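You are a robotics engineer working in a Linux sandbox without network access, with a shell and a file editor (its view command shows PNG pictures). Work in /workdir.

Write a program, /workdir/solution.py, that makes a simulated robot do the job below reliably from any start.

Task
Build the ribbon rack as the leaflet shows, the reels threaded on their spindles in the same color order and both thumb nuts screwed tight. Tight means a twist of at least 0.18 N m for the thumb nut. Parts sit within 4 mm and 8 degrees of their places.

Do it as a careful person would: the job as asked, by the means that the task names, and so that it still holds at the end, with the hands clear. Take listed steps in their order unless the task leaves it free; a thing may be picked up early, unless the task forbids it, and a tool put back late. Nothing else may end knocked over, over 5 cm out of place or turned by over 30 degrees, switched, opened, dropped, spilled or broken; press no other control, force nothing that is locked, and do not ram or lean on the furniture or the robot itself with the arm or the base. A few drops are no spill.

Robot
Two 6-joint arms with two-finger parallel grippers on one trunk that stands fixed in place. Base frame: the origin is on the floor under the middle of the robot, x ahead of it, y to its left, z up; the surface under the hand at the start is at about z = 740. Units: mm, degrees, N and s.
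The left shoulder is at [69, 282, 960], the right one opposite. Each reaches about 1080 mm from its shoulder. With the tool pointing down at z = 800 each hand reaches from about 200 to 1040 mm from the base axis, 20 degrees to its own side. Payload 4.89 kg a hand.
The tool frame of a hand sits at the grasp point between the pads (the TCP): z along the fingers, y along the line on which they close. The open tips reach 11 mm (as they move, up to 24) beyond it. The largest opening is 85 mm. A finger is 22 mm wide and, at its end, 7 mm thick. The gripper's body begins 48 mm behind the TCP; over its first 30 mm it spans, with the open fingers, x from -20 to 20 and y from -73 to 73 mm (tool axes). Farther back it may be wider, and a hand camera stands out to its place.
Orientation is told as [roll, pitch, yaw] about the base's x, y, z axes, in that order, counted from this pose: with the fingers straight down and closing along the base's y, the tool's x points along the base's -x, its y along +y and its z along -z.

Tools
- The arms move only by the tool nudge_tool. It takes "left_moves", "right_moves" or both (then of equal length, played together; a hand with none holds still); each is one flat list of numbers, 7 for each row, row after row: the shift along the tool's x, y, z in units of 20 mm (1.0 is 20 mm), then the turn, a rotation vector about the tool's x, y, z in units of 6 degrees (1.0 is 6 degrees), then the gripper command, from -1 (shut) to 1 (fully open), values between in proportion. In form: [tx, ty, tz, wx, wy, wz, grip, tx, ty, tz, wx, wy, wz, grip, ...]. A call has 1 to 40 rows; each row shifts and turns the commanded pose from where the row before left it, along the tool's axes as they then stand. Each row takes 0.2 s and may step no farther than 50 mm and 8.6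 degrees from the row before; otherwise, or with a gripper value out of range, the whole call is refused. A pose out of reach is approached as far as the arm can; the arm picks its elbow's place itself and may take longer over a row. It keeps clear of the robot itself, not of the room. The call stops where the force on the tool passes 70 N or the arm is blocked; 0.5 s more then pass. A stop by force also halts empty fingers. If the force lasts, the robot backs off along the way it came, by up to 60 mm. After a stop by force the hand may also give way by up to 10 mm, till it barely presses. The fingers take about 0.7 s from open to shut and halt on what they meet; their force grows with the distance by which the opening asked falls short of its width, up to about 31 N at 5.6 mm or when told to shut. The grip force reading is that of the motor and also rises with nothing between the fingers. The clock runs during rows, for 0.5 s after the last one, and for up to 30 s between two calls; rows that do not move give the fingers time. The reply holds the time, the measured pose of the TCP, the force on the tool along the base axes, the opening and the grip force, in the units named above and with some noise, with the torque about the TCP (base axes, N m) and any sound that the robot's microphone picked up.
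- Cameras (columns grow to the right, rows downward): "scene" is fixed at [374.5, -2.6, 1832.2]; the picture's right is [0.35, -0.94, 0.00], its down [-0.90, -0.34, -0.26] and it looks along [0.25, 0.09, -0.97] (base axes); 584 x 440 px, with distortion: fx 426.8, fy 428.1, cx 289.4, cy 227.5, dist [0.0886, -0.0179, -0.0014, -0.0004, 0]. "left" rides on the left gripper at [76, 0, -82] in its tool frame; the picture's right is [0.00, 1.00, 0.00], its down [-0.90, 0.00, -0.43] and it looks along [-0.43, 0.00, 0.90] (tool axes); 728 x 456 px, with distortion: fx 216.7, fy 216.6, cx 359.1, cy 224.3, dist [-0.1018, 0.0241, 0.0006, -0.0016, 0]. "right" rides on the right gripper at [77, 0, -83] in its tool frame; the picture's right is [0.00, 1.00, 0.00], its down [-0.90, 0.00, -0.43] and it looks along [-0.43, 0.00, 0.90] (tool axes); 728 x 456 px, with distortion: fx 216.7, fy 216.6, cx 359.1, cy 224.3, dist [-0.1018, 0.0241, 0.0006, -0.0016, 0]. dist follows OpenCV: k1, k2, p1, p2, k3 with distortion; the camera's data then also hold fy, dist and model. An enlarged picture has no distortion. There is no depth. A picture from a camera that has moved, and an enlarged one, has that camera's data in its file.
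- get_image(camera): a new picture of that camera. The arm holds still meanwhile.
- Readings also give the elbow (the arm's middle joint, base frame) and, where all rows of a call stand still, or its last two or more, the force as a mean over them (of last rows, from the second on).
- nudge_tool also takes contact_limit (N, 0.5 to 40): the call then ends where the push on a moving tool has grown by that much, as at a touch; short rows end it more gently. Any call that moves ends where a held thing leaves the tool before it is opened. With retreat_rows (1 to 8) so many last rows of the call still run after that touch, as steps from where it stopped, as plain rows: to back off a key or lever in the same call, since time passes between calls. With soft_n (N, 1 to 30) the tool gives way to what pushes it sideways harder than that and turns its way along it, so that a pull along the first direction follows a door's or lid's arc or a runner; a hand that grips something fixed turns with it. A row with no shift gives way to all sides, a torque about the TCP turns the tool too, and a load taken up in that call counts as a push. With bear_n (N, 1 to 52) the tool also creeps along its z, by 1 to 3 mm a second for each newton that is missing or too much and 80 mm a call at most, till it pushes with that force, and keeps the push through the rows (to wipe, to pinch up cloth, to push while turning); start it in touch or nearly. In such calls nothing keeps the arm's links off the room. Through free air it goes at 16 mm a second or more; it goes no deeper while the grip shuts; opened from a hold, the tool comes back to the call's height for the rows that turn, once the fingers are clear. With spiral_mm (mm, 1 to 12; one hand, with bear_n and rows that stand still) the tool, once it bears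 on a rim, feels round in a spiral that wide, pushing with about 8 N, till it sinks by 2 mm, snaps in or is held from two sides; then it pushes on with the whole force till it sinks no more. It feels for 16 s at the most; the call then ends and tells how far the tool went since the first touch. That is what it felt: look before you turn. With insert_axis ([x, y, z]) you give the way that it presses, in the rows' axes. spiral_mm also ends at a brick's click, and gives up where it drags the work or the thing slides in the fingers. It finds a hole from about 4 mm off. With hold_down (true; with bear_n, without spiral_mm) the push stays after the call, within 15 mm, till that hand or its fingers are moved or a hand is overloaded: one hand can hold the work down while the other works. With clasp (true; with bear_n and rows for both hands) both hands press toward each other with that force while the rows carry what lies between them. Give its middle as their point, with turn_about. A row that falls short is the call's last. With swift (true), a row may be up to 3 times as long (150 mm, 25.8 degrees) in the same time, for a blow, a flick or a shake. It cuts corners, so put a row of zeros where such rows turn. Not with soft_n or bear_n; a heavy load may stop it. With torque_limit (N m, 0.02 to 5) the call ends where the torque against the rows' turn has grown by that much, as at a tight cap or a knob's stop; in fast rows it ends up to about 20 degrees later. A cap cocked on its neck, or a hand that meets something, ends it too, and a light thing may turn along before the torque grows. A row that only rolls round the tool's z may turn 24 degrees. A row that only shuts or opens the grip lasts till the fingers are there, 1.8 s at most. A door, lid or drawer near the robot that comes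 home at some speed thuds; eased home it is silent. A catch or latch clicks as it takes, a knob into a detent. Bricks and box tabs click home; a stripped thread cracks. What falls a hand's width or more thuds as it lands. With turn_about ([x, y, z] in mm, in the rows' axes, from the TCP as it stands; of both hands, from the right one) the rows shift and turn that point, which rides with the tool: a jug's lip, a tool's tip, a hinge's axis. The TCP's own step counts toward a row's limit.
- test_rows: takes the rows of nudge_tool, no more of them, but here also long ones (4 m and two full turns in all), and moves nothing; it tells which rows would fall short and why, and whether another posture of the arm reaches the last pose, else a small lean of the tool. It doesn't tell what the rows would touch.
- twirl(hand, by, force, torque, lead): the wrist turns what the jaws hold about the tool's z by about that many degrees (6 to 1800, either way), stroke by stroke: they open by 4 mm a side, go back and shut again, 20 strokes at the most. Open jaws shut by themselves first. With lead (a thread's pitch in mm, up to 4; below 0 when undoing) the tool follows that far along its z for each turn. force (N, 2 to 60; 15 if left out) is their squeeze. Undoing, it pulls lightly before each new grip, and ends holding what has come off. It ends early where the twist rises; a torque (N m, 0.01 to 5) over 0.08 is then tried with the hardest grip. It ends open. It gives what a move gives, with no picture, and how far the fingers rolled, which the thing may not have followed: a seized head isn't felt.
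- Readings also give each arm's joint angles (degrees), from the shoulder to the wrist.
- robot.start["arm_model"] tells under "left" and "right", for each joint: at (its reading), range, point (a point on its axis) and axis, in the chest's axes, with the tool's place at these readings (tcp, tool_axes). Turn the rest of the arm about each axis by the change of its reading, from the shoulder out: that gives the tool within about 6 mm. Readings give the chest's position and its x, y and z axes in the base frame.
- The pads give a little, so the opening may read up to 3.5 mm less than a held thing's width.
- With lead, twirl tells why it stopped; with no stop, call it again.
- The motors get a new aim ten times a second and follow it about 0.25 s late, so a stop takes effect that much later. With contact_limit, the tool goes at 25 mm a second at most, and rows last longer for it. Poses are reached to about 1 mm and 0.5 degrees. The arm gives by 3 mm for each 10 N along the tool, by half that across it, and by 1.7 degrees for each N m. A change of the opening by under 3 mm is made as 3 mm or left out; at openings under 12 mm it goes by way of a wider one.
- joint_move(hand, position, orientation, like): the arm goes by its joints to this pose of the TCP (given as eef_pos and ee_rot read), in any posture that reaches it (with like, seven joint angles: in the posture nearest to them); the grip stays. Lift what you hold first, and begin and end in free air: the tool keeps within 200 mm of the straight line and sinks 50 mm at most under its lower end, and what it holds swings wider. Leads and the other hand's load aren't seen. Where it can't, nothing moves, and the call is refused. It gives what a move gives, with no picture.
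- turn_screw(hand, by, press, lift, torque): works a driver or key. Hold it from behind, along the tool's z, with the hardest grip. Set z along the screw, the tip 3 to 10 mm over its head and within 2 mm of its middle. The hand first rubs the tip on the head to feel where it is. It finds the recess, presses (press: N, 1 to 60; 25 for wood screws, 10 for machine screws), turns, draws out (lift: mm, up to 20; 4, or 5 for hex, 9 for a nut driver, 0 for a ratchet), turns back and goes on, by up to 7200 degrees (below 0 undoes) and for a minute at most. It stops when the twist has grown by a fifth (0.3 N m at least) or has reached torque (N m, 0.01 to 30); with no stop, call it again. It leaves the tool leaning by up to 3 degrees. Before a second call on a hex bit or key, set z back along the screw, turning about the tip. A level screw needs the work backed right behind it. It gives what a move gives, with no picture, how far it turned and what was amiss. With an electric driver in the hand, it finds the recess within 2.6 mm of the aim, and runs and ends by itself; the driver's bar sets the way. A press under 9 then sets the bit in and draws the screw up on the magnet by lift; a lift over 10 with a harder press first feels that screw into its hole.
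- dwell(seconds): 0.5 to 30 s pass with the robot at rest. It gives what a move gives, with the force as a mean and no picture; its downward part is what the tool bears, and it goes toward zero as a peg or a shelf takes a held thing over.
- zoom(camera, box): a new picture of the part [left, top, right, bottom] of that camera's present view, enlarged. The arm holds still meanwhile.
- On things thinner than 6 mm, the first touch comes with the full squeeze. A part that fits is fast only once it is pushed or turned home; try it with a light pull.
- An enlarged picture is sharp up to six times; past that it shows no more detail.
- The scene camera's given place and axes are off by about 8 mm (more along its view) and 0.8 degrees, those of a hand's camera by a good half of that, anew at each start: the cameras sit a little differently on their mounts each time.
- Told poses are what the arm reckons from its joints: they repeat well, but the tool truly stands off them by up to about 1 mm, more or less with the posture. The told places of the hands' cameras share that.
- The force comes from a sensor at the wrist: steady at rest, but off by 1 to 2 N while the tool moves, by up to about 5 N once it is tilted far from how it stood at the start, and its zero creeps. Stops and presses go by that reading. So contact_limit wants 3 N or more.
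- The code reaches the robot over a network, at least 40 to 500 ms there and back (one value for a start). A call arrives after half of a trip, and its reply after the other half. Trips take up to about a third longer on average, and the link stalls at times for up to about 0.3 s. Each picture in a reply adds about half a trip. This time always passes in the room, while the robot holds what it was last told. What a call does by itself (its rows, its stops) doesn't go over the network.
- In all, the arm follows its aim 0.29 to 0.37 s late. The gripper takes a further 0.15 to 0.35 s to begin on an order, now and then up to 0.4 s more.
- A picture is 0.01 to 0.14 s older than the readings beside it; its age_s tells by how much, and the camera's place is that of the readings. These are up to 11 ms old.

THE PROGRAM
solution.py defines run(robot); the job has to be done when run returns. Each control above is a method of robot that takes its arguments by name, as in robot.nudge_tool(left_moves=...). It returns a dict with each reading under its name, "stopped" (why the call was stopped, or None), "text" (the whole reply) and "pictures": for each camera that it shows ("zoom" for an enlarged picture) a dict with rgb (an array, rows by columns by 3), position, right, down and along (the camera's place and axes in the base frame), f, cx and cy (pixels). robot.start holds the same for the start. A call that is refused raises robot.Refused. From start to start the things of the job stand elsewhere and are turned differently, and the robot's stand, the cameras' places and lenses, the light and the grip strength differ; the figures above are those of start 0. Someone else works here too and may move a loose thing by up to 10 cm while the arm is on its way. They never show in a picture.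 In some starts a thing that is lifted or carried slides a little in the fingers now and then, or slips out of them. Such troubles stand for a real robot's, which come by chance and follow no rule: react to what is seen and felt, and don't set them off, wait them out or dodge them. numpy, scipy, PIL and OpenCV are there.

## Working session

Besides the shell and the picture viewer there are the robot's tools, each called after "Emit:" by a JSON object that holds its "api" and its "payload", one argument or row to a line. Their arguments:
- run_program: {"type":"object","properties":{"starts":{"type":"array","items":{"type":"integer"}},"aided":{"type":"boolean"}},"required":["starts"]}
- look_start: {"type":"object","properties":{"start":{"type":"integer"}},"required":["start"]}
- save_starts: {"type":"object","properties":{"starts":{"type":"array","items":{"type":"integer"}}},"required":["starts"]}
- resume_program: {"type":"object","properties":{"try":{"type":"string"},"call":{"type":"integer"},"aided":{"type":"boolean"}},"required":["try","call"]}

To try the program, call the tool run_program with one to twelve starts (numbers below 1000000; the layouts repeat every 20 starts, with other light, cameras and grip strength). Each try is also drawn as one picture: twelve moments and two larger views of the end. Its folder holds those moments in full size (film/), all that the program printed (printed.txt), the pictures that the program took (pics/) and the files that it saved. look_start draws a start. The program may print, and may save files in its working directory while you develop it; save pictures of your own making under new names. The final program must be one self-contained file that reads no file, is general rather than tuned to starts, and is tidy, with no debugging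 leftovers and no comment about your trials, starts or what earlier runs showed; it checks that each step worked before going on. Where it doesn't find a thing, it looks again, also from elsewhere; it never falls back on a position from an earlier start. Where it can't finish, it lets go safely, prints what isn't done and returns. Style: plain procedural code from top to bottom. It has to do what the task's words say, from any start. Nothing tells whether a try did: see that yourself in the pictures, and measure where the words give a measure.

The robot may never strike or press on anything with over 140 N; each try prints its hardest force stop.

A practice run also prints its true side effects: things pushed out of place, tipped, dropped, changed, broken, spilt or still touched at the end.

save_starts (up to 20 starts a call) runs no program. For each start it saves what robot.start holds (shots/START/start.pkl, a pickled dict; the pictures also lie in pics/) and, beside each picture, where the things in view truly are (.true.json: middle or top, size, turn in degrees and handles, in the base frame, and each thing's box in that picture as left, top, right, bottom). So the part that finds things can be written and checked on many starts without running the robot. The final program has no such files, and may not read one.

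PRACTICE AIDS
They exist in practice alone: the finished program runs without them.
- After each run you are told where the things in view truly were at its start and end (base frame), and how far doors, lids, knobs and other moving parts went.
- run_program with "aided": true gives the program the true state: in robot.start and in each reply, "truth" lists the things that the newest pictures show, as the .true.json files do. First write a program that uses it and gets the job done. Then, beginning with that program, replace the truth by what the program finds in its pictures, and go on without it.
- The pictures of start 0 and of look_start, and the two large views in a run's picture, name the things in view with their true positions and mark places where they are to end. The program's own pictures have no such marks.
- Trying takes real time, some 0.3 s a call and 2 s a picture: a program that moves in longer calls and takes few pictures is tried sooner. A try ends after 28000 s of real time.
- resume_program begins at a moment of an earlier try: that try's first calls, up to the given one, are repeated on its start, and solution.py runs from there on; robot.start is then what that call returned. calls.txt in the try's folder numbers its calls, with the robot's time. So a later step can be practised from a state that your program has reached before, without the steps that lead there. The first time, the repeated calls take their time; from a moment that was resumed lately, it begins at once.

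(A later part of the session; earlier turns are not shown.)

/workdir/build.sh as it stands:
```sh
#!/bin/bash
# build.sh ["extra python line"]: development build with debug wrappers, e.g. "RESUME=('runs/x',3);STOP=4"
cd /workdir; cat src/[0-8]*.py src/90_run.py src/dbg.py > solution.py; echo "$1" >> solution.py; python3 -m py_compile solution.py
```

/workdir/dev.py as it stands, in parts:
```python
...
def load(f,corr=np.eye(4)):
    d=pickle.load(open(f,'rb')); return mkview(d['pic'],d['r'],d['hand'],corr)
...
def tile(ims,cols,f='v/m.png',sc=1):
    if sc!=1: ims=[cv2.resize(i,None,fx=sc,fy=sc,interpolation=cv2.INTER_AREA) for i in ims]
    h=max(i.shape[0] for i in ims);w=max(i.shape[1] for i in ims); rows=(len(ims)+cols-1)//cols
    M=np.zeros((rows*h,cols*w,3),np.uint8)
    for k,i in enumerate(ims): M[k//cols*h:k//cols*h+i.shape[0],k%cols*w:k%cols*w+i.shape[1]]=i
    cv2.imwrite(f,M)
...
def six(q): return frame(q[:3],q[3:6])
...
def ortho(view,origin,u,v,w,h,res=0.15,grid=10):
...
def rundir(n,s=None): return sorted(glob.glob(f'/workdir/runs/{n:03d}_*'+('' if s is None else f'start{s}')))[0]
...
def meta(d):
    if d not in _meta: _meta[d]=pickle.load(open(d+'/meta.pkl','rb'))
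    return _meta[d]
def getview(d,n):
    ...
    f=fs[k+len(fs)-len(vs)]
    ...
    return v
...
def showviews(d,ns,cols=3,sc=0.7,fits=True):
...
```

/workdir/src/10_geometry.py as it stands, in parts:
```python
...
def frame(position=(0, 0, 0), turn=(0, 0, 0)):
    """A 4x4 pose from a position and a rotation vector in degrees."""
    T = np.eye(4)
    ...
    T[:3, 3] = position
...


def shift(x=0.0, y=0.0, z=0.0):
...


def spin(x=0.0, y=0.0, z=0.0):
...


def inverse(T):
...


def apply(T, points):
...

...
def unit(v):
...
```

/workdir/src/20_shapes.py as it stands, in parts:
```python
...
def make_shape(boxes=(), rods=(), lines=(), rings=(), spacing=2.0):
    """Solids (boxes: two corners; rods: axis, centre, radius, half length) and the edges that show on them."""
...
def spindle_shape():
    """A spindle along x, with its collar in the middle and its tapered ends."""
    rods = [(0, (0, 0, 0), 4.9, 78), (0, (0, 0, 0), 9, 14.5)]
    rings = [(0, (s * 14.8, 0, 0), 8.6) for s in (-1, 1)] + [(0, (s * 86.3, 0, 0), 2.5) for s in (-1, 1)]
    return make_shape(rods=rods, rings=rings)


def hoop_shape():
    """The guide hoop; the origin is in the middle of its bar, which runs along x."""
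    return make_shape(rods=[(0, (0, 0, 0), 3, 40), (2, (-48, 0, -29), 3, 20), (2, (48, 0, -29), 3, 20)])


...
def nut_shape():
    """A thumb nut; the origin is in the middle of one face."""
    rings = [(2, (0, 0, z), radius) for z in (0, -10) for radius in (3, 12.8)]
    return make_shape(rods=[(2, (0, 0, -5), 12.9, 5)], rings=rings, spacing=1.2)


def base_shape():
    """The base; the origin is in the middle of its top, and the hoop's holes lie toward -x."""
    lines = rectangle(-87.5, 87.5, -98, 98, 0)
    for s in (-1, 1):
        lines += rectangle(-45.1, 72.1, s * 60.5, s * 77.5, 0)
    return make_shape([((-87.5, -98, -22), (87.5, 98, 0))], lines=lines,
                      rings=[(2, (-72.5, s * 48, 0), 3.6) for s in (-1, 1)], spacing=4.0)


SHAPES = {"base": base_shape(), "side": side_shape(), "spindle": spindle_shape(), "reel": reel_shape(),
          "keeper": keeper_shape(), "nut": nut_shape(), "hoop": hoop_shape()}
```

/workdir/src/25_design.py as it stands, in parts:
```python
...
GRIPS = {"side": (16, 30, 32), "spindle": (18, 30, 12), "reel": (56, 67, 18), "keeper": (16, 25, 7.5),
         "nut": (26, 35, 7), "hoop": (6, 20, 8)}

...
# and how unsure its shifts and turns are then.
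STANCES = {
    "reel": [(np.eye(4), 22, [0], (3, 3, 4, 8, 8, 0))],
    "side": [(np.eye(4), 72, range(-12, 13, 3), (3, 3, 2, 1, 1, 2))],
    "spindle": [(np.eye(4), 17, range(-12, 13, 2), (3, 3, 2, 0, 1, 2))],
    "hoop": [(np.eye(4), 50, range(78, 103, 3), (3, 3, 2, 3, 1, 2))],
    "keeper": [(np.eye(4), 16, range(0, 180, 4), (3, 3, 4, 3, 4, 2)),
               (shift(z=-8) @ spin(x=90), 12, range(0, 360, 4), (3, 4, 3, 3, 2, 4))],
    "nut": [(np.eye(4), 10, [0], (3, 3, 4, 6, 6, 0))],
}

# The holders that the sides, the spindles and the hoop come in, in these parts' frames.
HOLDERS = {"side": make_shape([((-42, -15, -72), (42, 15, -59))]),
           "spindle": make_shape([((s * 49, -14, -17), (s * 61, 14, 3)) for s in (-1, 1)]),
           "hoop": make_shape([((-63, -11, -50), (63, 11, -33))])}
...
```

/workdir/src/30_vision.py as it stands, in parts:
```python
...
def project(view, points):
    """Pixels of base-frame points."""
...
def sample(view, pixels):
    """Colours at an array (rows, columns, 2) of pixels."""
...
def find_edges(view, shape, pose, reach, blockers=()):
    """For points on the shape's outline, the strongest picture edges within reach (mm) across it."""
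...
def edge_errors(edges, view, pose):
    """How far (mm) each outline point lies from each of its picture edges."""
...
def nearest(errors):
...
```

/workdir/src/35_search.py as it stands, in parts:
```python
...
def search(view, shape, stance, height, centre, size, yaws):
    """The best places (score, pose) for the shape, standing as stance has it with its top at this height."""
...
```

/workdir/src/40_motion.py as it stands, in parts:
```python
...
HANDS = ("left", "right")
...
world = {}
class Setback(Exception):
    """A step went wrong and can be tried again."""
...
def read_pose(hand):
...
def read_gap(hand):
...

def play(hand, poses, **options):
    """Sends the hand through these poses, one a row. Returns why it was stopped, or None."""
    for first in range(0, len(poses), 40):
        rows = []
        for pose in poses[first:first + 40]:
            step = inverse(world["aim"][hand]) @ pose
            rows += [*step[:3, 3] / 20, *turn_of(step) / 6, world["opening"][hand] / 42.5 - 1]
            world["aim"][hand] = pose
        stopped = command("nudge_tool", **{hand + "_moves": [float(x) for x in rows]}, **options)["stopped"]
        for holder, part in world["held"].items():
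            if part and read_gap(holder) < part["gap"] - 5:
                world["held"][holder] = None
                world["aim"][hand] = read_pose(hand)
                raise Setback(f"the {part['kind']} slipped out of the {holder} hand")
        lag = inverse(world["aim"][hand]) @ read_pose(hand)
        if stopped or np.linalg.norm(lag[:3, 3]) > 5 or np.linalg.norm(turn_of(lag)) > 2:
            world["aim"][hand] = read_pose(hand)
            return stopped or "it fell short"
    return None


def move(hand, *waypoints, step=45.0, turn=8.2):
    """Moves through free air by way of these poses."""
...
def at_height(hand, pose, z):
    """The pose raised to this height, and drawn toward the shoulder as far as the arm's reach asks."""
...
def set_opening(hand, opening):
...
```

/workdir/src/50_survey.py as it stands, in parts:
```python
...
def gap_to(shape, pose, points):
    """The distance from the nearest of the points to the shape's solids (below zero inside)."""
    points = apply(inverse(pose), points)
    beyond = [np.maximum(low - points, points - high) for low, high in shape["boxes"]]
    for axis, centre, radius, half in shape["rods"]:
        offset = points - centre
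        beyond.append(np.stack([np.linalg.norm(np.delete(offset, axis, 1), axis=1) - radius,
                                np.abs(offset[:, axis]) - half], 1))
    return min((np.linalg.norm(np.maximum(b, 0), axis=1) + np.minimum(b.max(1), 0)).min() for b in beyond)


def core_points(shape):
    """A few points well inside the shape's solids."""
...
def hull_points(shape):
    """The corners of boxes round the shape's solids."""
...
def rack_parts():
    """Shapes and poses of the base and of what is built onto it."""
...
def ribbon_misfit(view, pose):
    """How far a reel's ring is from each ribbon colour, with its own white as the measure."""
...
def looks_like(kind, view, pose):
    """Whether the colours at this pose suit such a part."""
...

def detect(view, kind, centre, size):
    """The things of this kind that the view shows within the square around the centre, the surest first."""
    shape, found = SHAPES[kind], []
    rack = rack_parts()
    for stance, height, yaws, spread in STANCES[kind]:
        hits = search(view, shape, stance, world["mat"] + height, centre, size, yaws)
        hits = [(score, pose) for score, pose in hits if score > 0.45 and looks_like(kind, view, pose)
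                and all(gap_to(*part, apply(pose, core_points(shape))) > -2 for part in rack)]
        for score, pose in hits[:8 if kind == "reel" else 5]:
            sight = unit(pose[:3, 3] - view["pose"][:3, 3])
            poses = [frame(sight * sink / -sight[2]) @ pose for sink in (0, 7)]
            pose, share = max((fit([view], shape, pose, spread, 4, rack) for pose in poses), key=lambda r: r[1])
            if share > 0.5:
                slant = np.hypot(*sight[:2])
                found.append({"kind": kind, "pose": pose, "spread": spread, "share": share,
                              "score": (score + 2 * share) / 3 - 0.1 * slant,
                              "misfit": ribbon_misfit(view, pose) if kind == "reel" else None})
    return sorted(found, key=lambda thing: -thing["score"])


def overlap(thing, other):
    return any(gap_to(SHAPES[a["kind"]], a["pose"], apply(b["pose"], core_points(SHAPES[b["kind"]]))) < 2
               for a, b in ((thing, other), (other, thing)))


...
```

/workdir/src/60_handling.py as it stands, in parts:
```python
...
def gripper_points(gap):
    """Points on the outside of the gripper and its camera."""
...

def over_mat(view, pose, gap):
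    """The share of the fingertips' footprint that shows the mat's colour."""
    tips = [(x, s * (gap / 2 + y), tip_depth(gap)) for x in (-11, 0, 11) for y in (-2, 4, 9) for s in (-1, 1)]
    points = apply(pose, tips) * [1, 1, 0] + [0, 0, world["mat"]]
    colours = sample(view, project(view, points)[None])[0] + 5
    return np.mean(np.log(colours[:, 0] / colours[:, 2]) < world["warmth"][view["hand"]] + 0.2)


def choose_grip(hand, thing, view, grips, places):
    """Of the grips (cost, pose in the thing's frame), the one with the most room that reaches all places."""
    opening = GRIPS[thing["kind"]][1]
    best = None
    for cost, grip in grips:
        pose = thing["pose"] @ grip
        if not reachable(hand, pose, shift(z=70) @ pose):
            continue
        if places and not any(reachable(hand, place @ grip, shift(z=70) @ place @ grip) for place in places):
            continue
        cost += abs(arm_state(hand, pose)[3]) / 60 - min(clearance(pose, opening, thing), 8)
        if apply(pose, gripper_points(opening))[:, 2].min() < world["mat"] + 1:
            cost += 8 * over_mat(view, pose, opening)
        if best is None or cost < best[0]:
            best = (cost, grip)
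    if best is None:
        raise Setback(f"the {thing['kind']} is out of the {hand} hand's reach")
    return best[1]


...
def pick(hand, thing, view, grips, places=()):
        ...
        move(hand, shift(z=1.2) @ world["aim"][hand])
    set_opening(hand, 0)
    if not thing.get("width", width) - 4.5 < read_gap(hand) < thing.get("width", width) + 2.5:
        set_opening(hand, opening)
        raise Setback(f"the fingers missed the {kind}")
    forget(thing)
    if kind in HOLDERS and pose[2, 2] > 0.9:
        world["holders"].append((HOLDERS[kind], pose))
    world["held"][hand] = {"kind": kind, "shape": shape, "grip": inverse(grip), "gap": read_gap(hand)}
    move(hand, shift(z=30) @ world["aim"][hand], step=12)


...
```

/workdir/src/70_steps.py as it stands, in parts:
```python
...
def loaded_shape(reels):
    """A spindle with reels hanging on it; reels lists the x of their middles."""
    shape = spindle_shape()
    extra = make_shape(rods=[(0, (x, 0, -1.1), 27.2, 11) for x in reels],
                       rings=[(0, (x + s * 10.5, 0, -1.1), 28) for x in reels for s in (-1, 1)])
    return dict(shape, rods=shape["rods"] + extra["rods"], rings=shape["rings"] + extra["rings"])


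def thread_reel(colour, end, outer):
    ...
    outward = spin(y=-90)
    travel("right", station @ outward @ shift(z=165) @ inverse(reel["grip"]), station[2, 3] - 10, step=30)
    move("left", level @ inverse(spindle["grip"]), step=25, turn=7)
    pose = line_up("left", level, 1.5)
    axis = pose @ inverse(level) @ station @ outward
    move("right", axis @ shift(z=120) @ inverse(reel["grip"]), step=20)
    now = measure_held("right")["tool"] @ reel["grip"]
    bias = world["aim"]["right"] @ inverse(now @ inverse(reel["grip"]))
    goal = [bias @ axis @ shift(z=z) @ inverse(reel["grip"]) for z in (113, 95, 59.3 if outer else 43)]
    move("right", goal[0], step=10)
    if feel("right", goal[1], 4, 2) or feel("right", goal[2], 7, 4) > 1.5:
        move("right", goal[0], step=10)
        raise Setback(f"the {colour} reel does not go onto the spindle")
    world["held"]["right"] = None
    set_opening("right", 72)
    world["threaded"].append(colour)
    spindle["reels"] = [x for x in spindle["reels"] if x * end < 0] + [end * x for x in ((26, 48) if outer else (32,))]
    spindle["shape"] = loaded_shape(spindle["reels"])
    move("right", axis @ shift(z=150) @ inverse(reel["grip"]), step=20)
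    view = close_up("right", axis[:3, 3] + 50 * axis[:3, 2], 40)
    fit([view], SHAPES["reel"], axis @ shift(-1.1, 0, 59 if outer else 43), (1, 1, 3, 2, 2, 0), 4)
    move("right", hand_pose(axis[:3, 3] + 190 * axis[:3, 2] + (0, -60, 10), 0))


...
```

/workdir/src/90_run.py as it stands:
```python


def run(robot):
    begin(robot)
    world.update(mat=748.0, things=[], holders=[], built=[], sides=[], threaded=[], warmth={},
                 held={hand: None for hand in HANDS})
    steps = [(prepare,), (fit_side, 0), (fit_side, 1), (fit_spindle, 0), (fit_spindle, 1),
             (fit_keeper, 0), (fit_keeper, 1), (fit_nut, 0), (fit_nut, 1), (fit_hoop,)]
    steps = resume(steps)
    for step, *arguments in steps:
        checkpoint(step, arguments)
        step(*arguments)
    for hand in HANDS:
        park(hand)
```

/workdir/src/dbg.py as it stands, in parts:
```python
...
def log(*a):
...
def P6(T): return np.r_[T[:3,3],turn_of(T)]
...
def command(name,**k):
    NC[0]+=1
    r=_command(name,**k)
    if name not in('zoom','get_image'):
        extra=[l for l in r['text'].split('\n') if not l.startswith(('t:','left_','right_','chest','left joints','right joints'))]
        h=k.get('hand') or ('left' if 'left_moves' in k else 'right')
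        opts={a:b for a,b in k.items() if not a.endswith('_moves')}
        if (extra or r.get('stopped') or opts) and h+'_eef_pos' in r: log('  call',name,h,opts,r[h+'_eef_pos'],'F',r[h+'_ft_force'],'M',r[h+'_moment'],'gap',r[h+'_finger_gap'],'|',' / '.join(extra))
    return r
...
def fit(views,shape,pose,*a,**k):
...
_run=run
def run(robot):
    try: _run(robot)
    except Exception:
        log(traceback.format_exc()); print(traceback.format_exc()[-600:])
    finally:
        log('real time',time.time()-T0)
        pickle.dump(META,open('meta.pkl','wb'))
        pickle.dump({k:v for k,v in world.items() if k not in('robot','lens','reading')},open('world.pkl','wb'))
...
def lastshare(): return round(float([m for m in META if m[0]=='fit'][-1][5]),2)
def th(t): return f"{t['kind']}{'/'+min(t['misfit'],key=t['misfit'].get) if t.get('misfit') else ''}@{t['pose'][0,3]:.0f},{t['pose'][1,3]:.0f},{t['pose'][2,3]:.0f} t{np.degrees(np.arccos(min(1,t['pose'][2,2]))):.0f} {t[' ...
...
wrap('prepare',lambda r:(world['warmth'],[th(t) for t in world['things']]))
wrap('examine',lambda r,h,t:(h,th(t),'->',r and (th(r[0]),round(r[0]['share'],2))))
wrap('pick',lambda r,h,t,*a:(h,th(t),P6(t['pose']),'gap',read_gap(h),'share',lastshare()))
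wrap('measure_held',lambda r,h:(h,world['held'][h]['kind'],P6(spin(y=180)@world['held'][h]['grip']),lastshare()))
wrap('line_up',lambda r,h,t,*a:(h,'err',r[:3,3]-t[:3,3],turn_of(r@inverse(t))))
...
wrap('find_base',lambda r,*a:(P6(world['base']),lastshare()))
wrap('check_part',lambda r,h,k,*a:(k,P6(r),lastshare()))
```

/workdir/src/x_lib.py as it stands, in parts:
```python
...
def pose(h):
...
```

View /workdir/runs/009_start11/film.png

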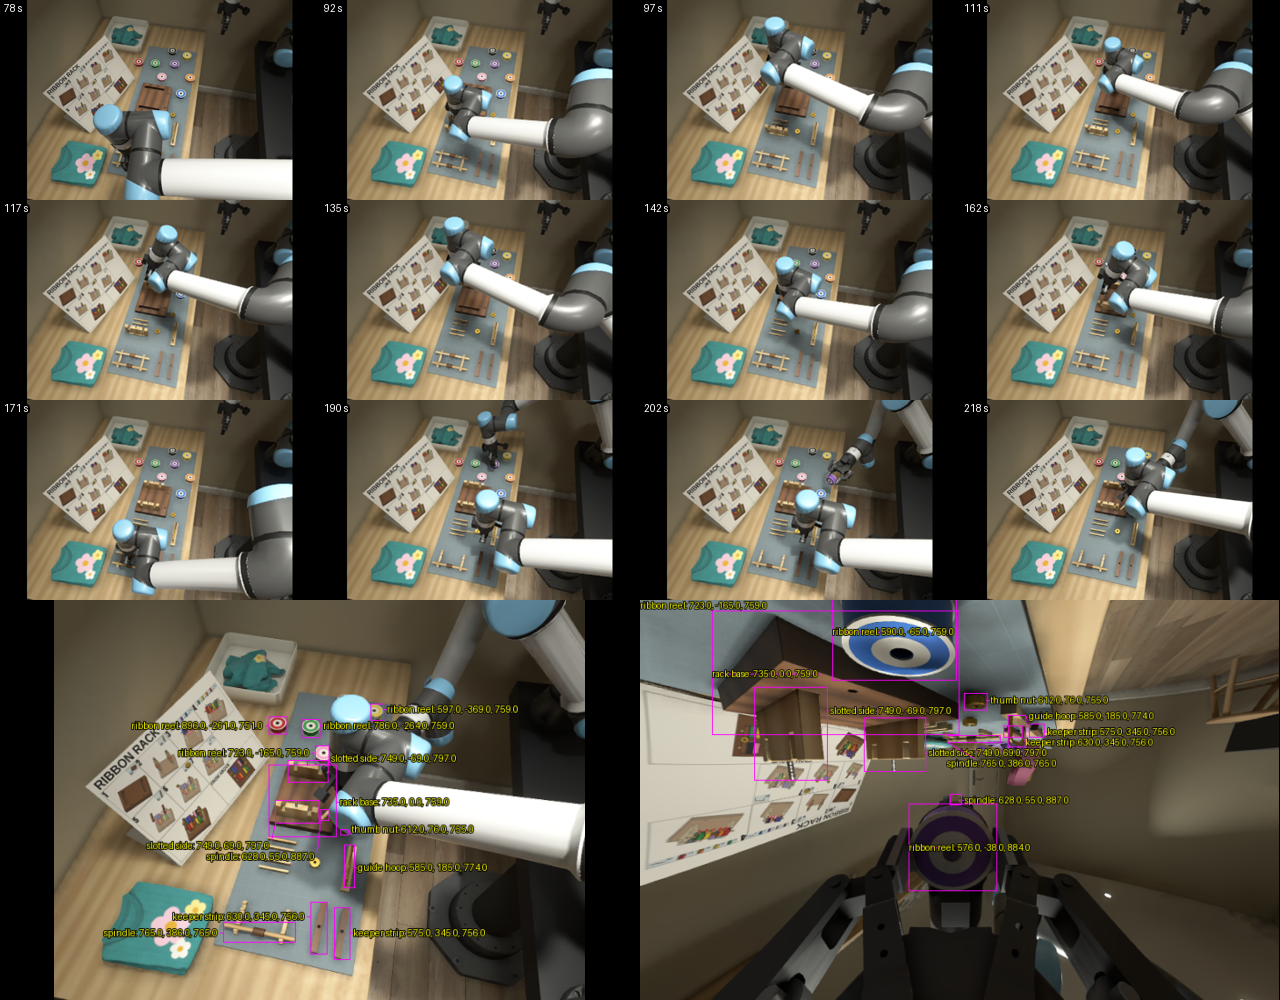

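```bash
cd /workdir && python3 - <<'E'
from dev import *
d=rundir(9)
print([ (m[1],m[2] if isinstance(m[2],str) else 'x') for m in meta(d) if m[0]=='fit' and m[1][0]>85])
showviews(d,[90,92,111,113],2,1.0)
E
grep -h -A12 '"spindle"' shots/11/pics/000_left.true.json | tr -d ' \n' | cut -c1-400
```

```text
[([86, 88], 'side'), ([90], 'spindle'), ([90], 'spindle'), ([90], 'spindle'), ([90], 'spindle'), ([90, 92], 'spindle'), ([92], 'spindle'), ([99], 'reel'), ([99], 'reel'), ([99, 101], 'reel'), ([101], 'reel'), ([109], 'spindle'), ([111], 'spindle'), ([113], 'reel')]
{"time_s":0.0,"things":[{"name":"rackbase","centre":[735.0,0.0,759.0],"size":[196.0,175.0,22.0],"yaw":-90.0,"tilt":0,"foot_top_z":[748.0,770.0],"box":[219,232,334,310]},{"name":"slottedside","centre":[775.0,155.0,793.0],"size":[16.0,116.0,91.0],"yaw":-90.0,"tilt":0,"foot_top_z":[748.0,839.0],"box":[355,263,365,333]},{"name":"keeperstrip","centre":[575.0,345.0,756.0],"size":[16.0,116.0,16.0],"yaw":
```

View /workdir/v/m.png

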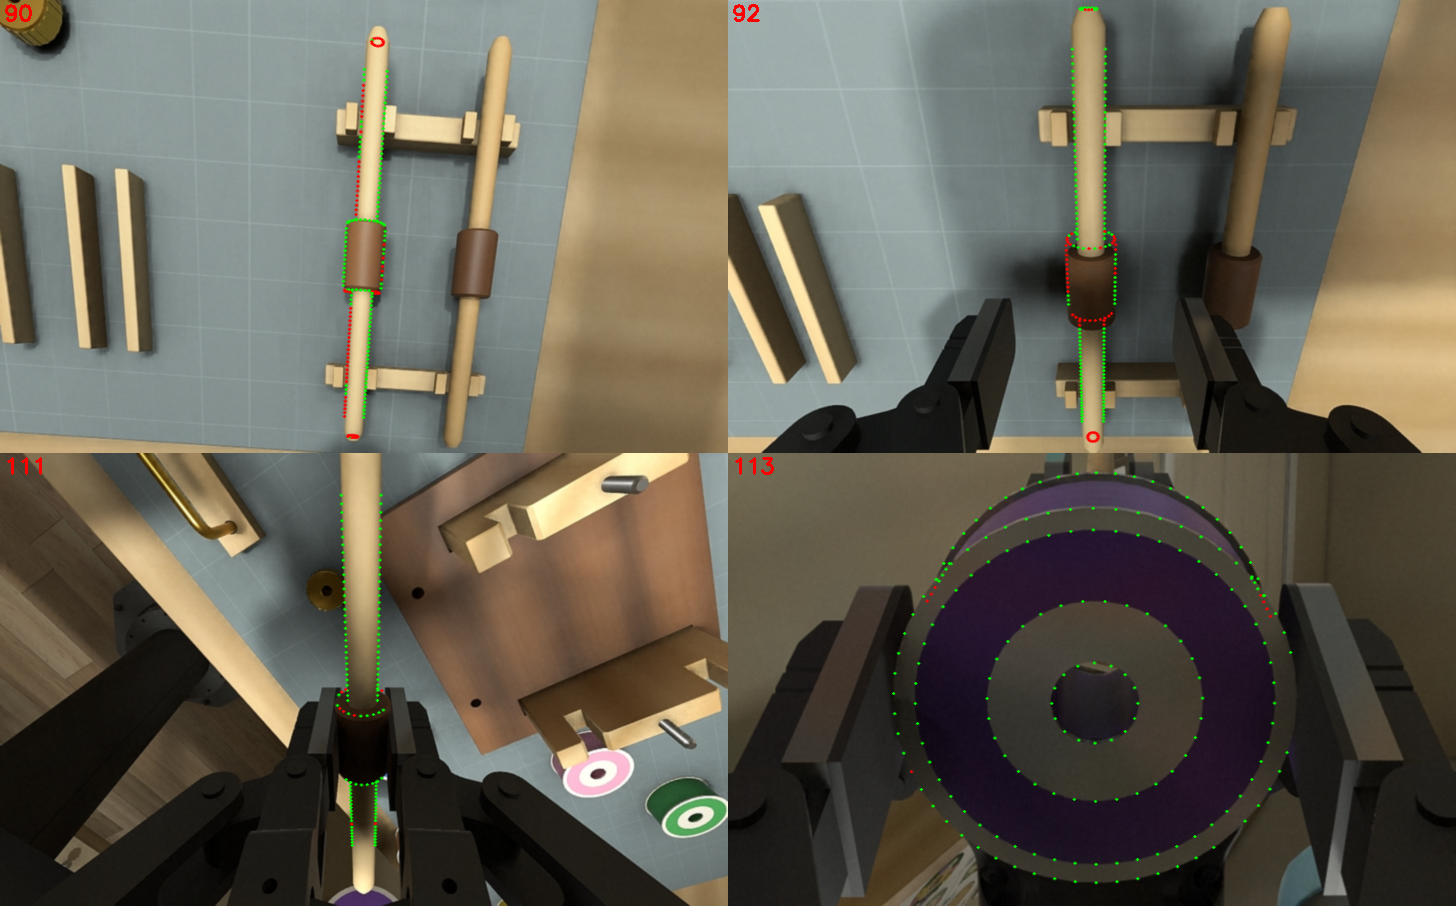

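```bash
cd /workdir && python3 - <<'E'
from dev import *
import json
print([t for t in json.load(open('shots/11/pics/000_left.true.json'))['things'] if t['name'] in('spindle','guide hoop')][1:])
d=rundir(9)
v=getview(d,90); w=getview(d,92)
a=ortho(v,(765.5,336.1,765.3),(1,0,0),(0,-1,0),190,26,0.13,5)
b=ortho(w,(765.5,336.1,765.3),(1,0,0),(0,-1,0),190,26,0.13,5)
c=ortho(v,(765.5,386.1,765.3),(1,0,0),(0,-1,0),190,26,0.13,5)
tile([a,b,c],1)
E
```

```text
[{'name': 'spindle', 'centre': [765.0, 386.0, 765.0], 'size': [18.0, 18.0, 172.0], 'yaw': 90.0, 'tilt': 90, 'foot_top_z': [754.0, 776.0], 'box': [472, 249, 485, 284]}, {'name': 'guide hoop', 'centre': [585.0, 185.0, 774.0], 'size': [102.0, 6.0, 53.0], 'yaw': -90.0, 'tilt': 0, 'foot_top_z': [748.0, 801.0], 'box': [346, 199, 413, 212]}]
```

View /workdir/v/m.png

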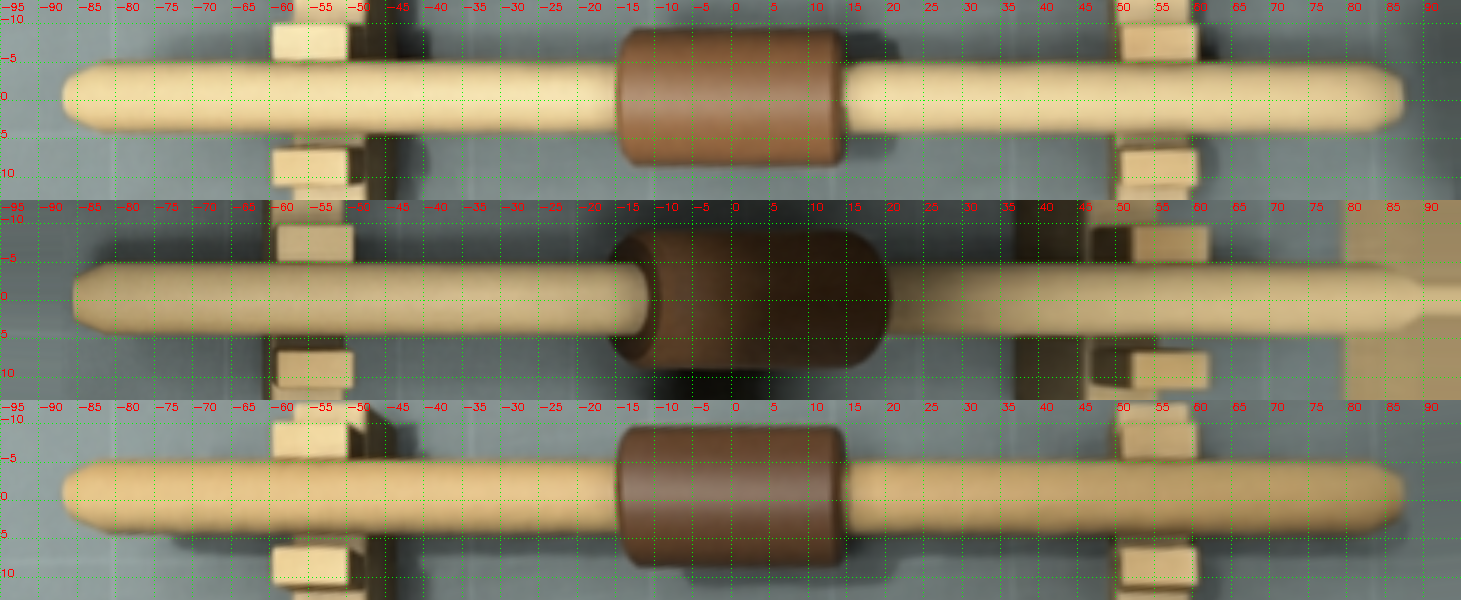

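```bash
cd /workdir && cat >> dev.py <<'E'
def fitdims(builder,p0,views,pose,free6=(),reach=1.5,it=4):
    """fit shape dims p (and pose dofs) to views"""
    p=np.r_[p0,np.zeros(len(free6))].astype(float); n=len(p0)
    def P(p):
        s=np.zeros(6); s[list(free6)]=p[n:]; return pose@six(s)
    def cost(p,w):
        t=0;c=0
        for v in views:
            e=find_edges(v,builder(*p[:n]),P(p),reach)
            if e is None: continue
            er=nearest(edge_errors(e,v,P(p))); t+=np.exp(-(er/w)**2).sum(); c+=len(er)
        return -t/c
    from scipy.optimize import minimize
    for w in (0.7,0.35):
        r=minimize(cost,p,args=(w,),method='Nelder-Mead',options=dict(initial_simplex=np.vstack([p,p+0.4*np.eye(len(p))]),xatol=0.02,fatol=1e-3,maxfev=500)); p=r.x
    return p,-r.fun,P(p)
E
python3 - <<'E'
from dev import *
d=rundir(9)
vs=[getview(d,90),getview(d,92)]
def b(r,R,h,rr,L,rt):
    return make_shape(rods=[(0,(0,0,0),r,80),(0,(0,0,0),R,h)],rings=[(0,(s*h,0,0),rr) for s in(-1,1)]+[(0,(s*L,0,0),rt) for s in(-1,1)],spacing=1.0)
for y in (336,386):
    print(fitdims(b,[4.5,9,14,8.9,86,2.2],vs,frame((765.5,y+.1,765.3)),(0,1,2))[:2])
v=getview(d,111); w=getview(d,90)
tile([ortho(v,(612.3,76,762),(1,0,0),(0,-1,0),50,50,0.1,5),cv2.resize(w['image'][:80,:100,::-1].astype(np.uint8),None,fx=6,fy=6,interpolation=cv2.INTER_CUBIC)],2)
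E
```

```text
(array([ 4.56,  8.94, 13.52,  7.89, 86.11,  2.8 ,  0.24,  0.29,  0.28]), np.float64(0.72372380049529))
(array([ 4.51,  8.86, 13.94,  7.88, 86.1 ,  2.27,  0.66,  0.32,  0.25]), np.float64(0.7320163808861675))
```

View /workdir/v/m.png

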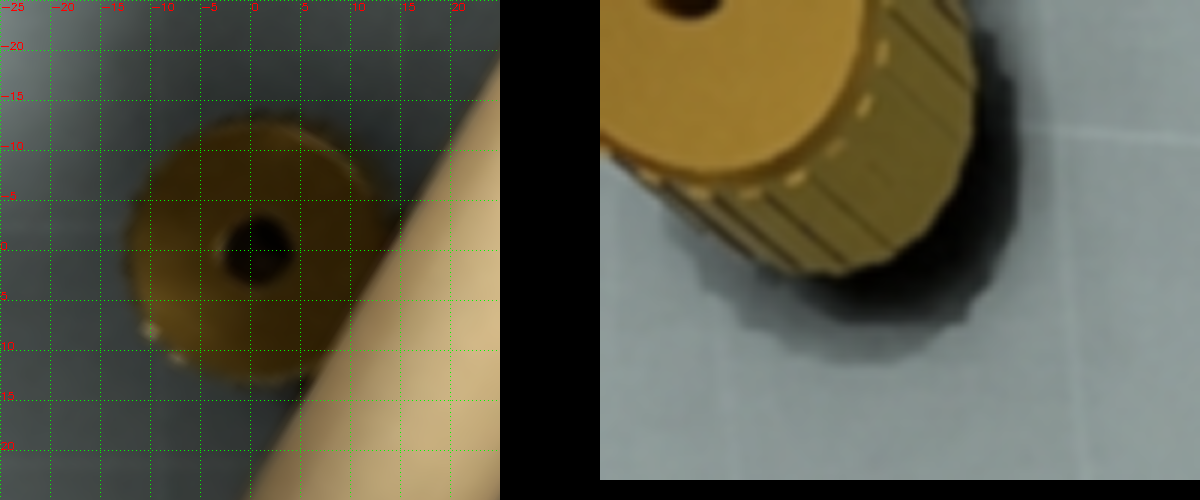

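```bash
cd /workdir && cat > ed.py <<'E'
def sub(f,a,b):
    f='/workdir/src/'+f; s=open(f).read(); assert s.count(a)>=1,(f,a); open(f,'w').write(s.replace(a,b,1))
def cut(f,a,b,new):
    """replace from marker a up to (not incl.) marker b"""
    f='/workdir/src/'+f; s=open(f).read(); i=s.index(a); j=s.index(b,i+1) if b else len(s); open(f,'w').write(s[:i]+new+s[j:])
E
python3 - <<'E'
from ed import *
cut('20_shapes.py','    rods = [(0, (0, 0, 0), 4.9, 78)','def hoop_shape','''    rods = [(0, (0, 0, 0), 4.5, 81), (0, (0, 0, 0), 8.9, 13)]
    rings = [(0, (s * x, 0, 0), radius) for s in (-1, 1) for x, radius in ((14, 8), (86, 2.4))]
    return make_shape(rods=rods, rings=rings)


''')
cut('20_shapes.py','    rings = [(2, (0, 0, z), radius) for z in (0, -10)','def base_shape','''    rings = [(2, (0, 0, z), radius) for z in (0, -14) for radius in (3.3, 12)]
    return make_shape(rods=[(2, (0, 0, -7), 12.9, 6)], rings=rings, spacing=1.2)


''')
sub('50_survey.py','''    for axis, centre, radius, half in shape["rods"]:
        size = np.where''','''    for axis, centre, radius, half in shape["rods"] + [(*ring, 0) for ring in shape["rings"]]:
        size = np.where''')
cut('25_design.py','STANCES = {','# The holders','''STANCES = {
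    "reel": [(np.eye(4), 22, [0], (3, 3, 3, 8, 8, 0))],
    "side": [(np.eye(4), 72, range(-12, 13, 3), (3, 3, 0.3, 0.3, 0.2, 2))],
    "spindle": [(np.eye(4), 17, range(-12, 13, 2), (3, 3, 0.3, 0, 0.1, 2))],
    "hoop": [(np.eye(4), 50, range(78, 103, 3), (3, 3, 0.3, 3, 0.2, 2))],
    "keeper": [(np.eye(4), 16, range(0, 180, 4), (3, 3, 2, 2, 3, 2)),
               (shift(z=-8) @ spin(x=90), 16, range(0, 360, 4), (3, 2, 3, 2, 2, 3))],
    "nut": [(np.eye(4), 14, [0], (3, 3, 1, 3, 3, 0))],
}

''')
cut('50_survey.py','def detect(','def overlap','''def over_mat(view, points):
    """The share of these points under which the view shows the mat's colour."""
    colours = sample(view, project(view, points * [1, 1, 0] + [0, 0, world["mat"]])[None])[0] + 5
    return np.mean(np.log(colours[:, 0] / colours[:, 2]) < world["warmth"][view["hand"]] + 0.15)


def floor_levels(view, shape, pose):
    """How far under the mat's top a thing may rest, by the colour of the surface around it."""
    hull = apply(pose, hull_points(shape)) - pose[:3, 3]
    share = over_mat(view, pose[:3, 3] + hull + 9 * unit(hull * [1, 1, 0]))
    return (0,) if share > 0.8 else (0, 4, 8) if share > 0.1 else (8, 0)


def detect(view, kind, centre, size):
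    """The things of this kind that the view shows within the square around the centre, the surest first."""
    shape, found = SHAPES[kind], []
    rack = rack_parts()
    for stance, height, yaws, spread in STANCES[kind]:
        hits = search(view, shape, stance, world["mat"] + height, centre, size, yaws)
        hits = [(score, pose) for score, pose in hits if score > 0.45 and looks_like(kind, view, pose)
                and all(gap_to(*part, apply(pose, core_points(shape))) > -2 for part in rack)]
        for score, pose in hits[:8 if kind == "reel" else 5]:
            sight = unit(pose[:3, 3] - view["pose"][:3, 3])
            sinks = (0,) if height > 16 and kind in HOLDERS else floor_levels(view, shape, pose)
            poses = [frame(sight * sink / -sight[2]) @ pose for sink in sinks]
            pose, share = max((fit([view], shape, pose, spread, 4, rack) for pose in poses), key=lambda r: r[1])
            if share > 0.5:
                slant = np.hypot(*sight[:2])
                found.append({"kind": kind, "pose": pose, "spread": spread, "share": share,
                              "score": (score + 2 * share) / 3 - 0.1 * slant,
                              "misfit": ribbon_misfit(view, pose) if kind == "reel" else None})
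    return sorted(found, key=lambda thing: -thing["score"])


''')
cut('60_handling.py','def over_mat','def choose_grip','')
sub('60_handling.py','''        if apply(pose, gripper_points(opening))[:, 2].min() < world["mat"] + 1:
            cost += 8 * over_mat(view, pose, opening)
''','''        points = apply(pose, gripper_points(opening))
        if points[:, 2].min() < world["mat"] + 1:
            cost += 8 * over_mat(view, points[points[:, 2] < world["mat"] + 4])
''')
sub('25_design.py','"nut": (26, 35, 7)','"nut": (26, 35, 9)')
sub('70_steps.py','(x, 0, -1.1), 27.2','(x, 0, -1.5), 27.2')
sub('70_steps.py','(x + s * 10.5, 0, -1.1)','(x + s * 10.5, 0, -1.5)')
sub('70_steps.py','59.3 if outer else 43','58.5 if outer else 43')
sub('70_steps.py','((26, 48) if outer','((25.2, 47.4) if outer')
open('src/dbg.py','a').write('''
TRUTH={}; NAMES={'base':'rack base','side':'slotted side','spindle':'spindle','reel':'ribbon reel','keeper':'keeper strip','nut':'thumb nut','hoop':'guide hoop'}
MID={'base':(0,0,-11),'side':(0,0,-26.5),'spindle':(0,0,0),'reel':(0,0,-11),'keeper':(0,0,-8),'nut':(0,0,-7),'hoop':(0,0,-23.5)}
_command2=command
def command(name,**k):
    r=_command2(name,**k)
    if r.get('truth') is not None and r.get('pictures'): TRUTH['now']=r['truth']; META.append(('truth',NC[0],r['truth']))
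    return r
def terr(kind,pose):
    t=TRUTH.get('now') or []
    if isinstance(t,dict): t=t.get('things') or [x for v in t.values() for x in (v['things'] if isinstance(v,dict) else v)]
    c=[apply(pose,MID[kind])-x['centre'] for x in t if x['name']==NAMES[kind]]
    return ('TERR',min(c,key=np.linalg.norm).round(1)) if c else ()
''')
sub('dbg.py',"(th(r[0]),round(r[0]['share'],2))))","(th(r[0]),round(float(r[0]['share']),2),*terr(t['kind'],r[0]['pose']))))")
sub('dbg.py',"world['held'][h]['grip']),lastshare()))","world['held'][h]['grip']),lastshare(),*terr(world['held'][h]['kind'],r['tool']@world['held'][h]['grip'])))")
sub('dbg.py',"(k,P6(r),lastshare())","(k,P6(r),lastshare(),*terr(k,world['base']@r))")
sub('dbg.py',"' / '.join(extra))","' / '.join(extra).replace('the force on the tool changed by as much as was asked; the commanded pose is now the measured one','touch')[:400])")
E
./build.sh "RESUME=('runs/009_start11',3);STOP=4"; grep -n "^8[7-9] " runs/009_start11/calls.txt
```

```text
87:87 162.2 s nudge_tool
88:88 162.3 s zoom
89:89 165.8 s nudge_tool
```

Emit:
{"api": "resume_program", "payload": {
  "try": "009_start11",
  "call": 88,
  "aided": true
}}

```text
start 11: the program ran to its end; ended at 247 s after 42 calls; force stops 0; side effects: ribbon spindle is still touched; picture: runs/010_start11/film.png
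truly, at the start (base frame, mm): rack base middle [735.0, 0.0, 759.0], turned -90.0 degrees; slotted side middle [775.0, 155.0, 793.0], turned -90.0 degrees; keeper strip middle [575.0, 345.0, 756.0], turned 0.0 degrees; slotted side middle [775.0, 215.0, 793.0], turned -90.0 degrees; keeper strip middle [630.0, 345.0, 756.0], turned 0.0 degrees; spindle middle [765.0, 336.0, 765.0], turned 90.0 degrees; ribbon reel middle [896.0, -261.0, 751.0], turned -59.0 degrees; ribbon reel middle [553.0, -192.0, 759.0], turned 167.0 degrees; ribbon reel middle [597.0, -369.0, 759.0], turned 15.0 degrees; ribbon reel middle [786.0, -264.0, 759.0], turned -162.0 degrees; spindle middle [765.0, 386.0, 765.0], turned 90.0 degrees; ribbon reel middle [590.0, -65.0, 759.0], turned -156.0 degrees; ribbon reel middle [664.0, -283.0, 759.0], turned 30.0 degrees; ribbon reel middle [723.0, -165.0, 759.0], turned -5.0 degrees; ribbon reel middle [698.0, -395.0, 759.0], turned -34.0 degrees; guide hoop middle [585.0, 185.0, 774.0], turned -90.0 degrees
truly, at the end (base frame, mm): rack base middle [735.0, 0.0, 759.0], turned -90.0 degrees; slotted side middle [749.0, -69.0, 797.0], turned -90.0 degrees; keeper strip middle [575.0, 345.0, 756.0], turned 0.0 degrees; slotted side middle [749.0, 69.0, 797.0], turned -90.0 degrees; keeper strip middle [630.0, 345.0, 756.0], turned 0.0 degrees; spindle middle [625.0, 226.0, 882.0], turned -30.0 degrees; ribbon reel middle [896.0, -261.0, 751.0], turned -59.0 degrees; ribbon reel middle [553.0, -192.0, 759.0], turned 167.0 degrees; ribbon reel middle [597.0, -369.0, 759.0], turned 15.0 degrees; ribbon reel middle [786.0, -264.0, 759.0], turned -162.0 degrees; spindle middle [765.0, 386.0, 765.0], turned 90.0 degrees; ribbon reel middle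 [590.0, -65.0, 759.0], turned -149.0 degrees; ribbon reel middle [608.0, 198.0, 881.0], turned 150.0 degrees; ribbon reel middle [723.0, -165.0, 759.0], turned -5.0 degrees; ribbon reel middle [698.0, -395.0, 759.0], turned -34.0 degrees; guide hoop middle [585.0, 185.0, 774.0], turned -90.0 degrees
  travel("right", station @ outward @ shift(z=165) @ inverse(reel["grip"]), station[2, 3] - 10, step=30)
    ~~~~~~^^^^^^^^^^^^^^^^^^^^^^^^^^^^^^^^^^^^^^^^^^^^^^^^^^^^^^^^^^^^^^^^^^^^^^^^^^^^^^^^^^^^^^^^^^^^^^^^
  File "solution.py", line 546, in travel
    move(hand, *waypoints, goal, **speed)
    ~~~~^^^^^^^^^^^^^^^^^^^^^^^^^^^^^^^^^
  File "solution.py", line 529, in move
    stopped = play(hand, poses[1:] + poses[-1:])
  File "solution.py", line 516, in play
    raise Setback(f"the {part['kind']} slipped out of the {holder} hand")
<run_path>.Setback: the reel slipped out of the right hand
```

```bash
cd /workdir && cat > lg.sh <<'E'
#!/bin/bash
# lg.sh [dir] [width]: log of a run
d=${1:-$(ls -td /workdir/runs/* | head -1)}; grep -v "^  \|^Trace\|^$" $d/log.txt | sed 's/  */ /g; s/\[ /[/g; s/ \]/]/g; s/np.float[36][24]//g; s/call nudge_tool//; s/contact_limit/lim/' | cut -c1-${2:-200}
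E
chmod +x lg.sh; ./lg.sh
```

```text
[88 162s] === step 3 fit_spindle [0]
[90 165s] examine left spindle@767,335,759 t0 0.70 -> ('spindle@766,336,765 t0 0.89', 0.91, 'TERR', array([0.9, 0.4, 0.4]))
[94 173s]  left {'lim': 6} [765.7, 336.8, 777.9] F [0.1, 0.2, -0.9] M [-0.03, 0.03, 0.01] gap 30.4 | 
[96 176s] pick left spindle@766,336,766 t0 0.89 [765.96 336.16 765.59 0. 0.03 -0.04] gap 17.3 share 0.98
[99 184s] examine right reel/purple@664,-282,775 t1 0.87 -> ('reel/purple@665,-282,770 t1 0.98', 1.0, 'TERR', array([0.7, 0.5, 0.5]))
[103 192s]  right {'lim': 6} [664.6, -282.4, 774.4] F [-0.3, -0.4, -0.8] M [0.05, -0.04, 0.0] gap 67.1 | 
[105 196s] pick right reel/purple@665,-283,770 t0 0.98 [664.56 -282.63 770.35 -0.26 -0.24 -0.] gap 56.9 share 0.93
[109 207s] measure_held left spindle [0.15 0.34 -12.55 -0. 0. 0.02] 0.98 TERR [0.7 -0.1 0.7]
[111 210s] measure_held left spindle [0.11 0.37 -12.5 -0. 0.08 0.03] 0.97 TERR [0.8 -0.4 0.5]
[111 210s] line_up left err [0.03 -0.48 0.07] [0.21 -0.1 0.04]
[113 212s] measure_held right reel [1.18 0.38 -3.91 0.39 -15.04 0.05] 0.96 TERR [0.2 -0.4 0.4]
[115 216s]  right {'lim': 4} [576.0, -37.5, 882.5] F [3.8, -1.7, 0.6] M [0.04, 0.18, 0.57] gap 56.9 | 
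[116 219s]  right {'lim': 7} [602.3, 7.9, 882.2] F [3.2, -1.5, 1.3] M [0.04, 0.21, 0.63] gap 56.9 | 
[123 233s] examine right reel/blue@591,-64,775 t1 0.90 -> ('reel/blue@590,-65,770 t1 0.98', 1.0, 'TERR', array([0.6, 0.2, 0.5]))
[127 241s]  right {'lim': 6} [590.4, -64.9, 775.2] F [-0.6, -0.2, -1.0] M [0.01, -0.06, 0.0] gap 67.1 | 
[129 245s] pick right reel/blue@591,-65,771 t0 0.98 [590.53 -64.78 770.64 0.06 -0.18 -0.] gap 56.0 share 0.93
[130 247s]  right {} [590.5, -64.9, 865.4] F [-0.1, -0.3, -1.3] M [0.03, 0.0, -0.02] gap 28.4 | stopped in row 5 (right hand): the held thing left the tool; the commanded pose is now the measured one
[130 247s] Traceback (most recent call last):
<run_path>.Setback: the reel slipped out of the right hand
[130 247s] real time 82.68717193603516
```

View /workdir/runs/010_start11/film.png

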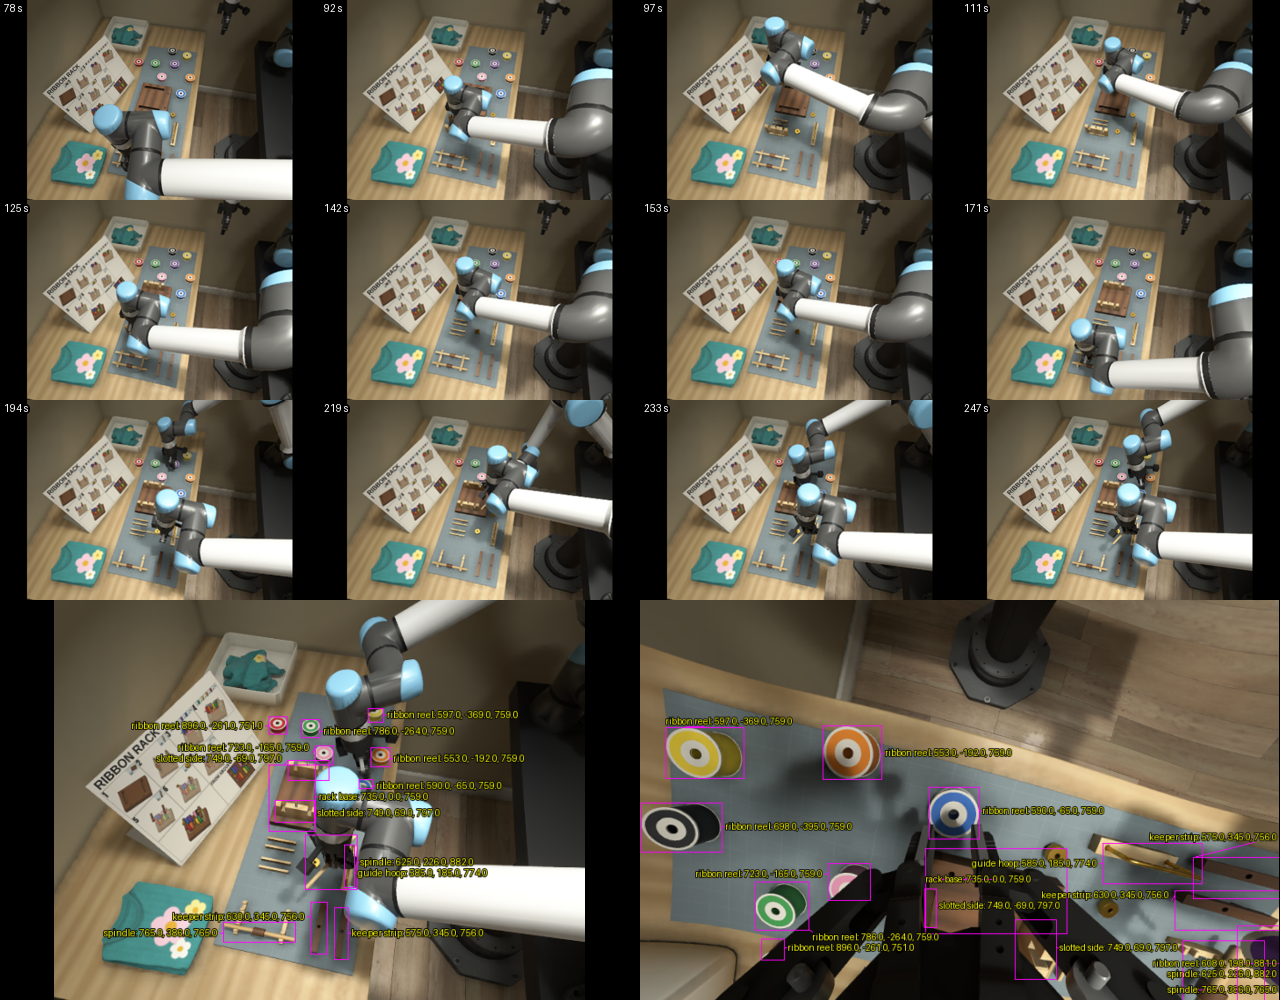

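```bash
cd /workdir && python3 - <<'E'
from ed import *
cut('40_motion.py','        for holder, part in world["held"].items():','        lag =','''        for holder, part in world["held"].items():
            if part and read_gap(holder) < part["gap"] - 5:
                world["aim"][hand] = read_pose(hand)
                lose(holder)
''')
sub('40_motion.py','def play(','''def lose(hand):
    """Notes that the hand's part has fallen, and where to look for it first."""
    part, world["held"][hand] = world["held"][hand], None
    below = (read_pose(hand) @ part["grip"])[:2, 3] - part["pose"][:2, 3]
    world["things"].append(dict(part, pose=shift(*below) @ part["pose"]))
    raise Setback(f"the {part['kind']} slipped out of the {hand} hand")


def play(''')
sub('60_handling.py','''{"kind": kind, "shape": shape, "grip": inverse(grip), "gap": read_gap(hand)}''','''dict(thing, shape=shape, grip=inverse(grip), gap=read_gap(hand))''')
cut('90_run.py','        step(*arguments)','    for hand in HANDS:\n        park','''        for attempt in range(4):
            try:
                step(*arguments)
                break
            except Setback as setback:
                log("SETBACK", setback)
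                back_off()
        else:
            return
''')
sub('90_run.py','def run(','''def back_off():
    """Takes both hands up, clear of the things."""
    for hand in ("right", "left"):
        world["aim"][hand] = pose = read_pose(hand)
        if not world["held"][hand]:
            set_opening(hand, max(read_gap(hand), 30))
        if pose[2, 3] < world["mat"] + 130:
            move(hand, at_height(hand, pose, world["mat"] + 135), step=15)


def run(''')
sub('dbg.py',"('TERR',min(c,key=np.linalg.norm).round(1))","('TE',str(min(c,key=np.linalg.norm).round(1)))")
E
./build.sh "RESUME=('runs/009_start11',3);STOP=5"
```

```text
(no output)
```

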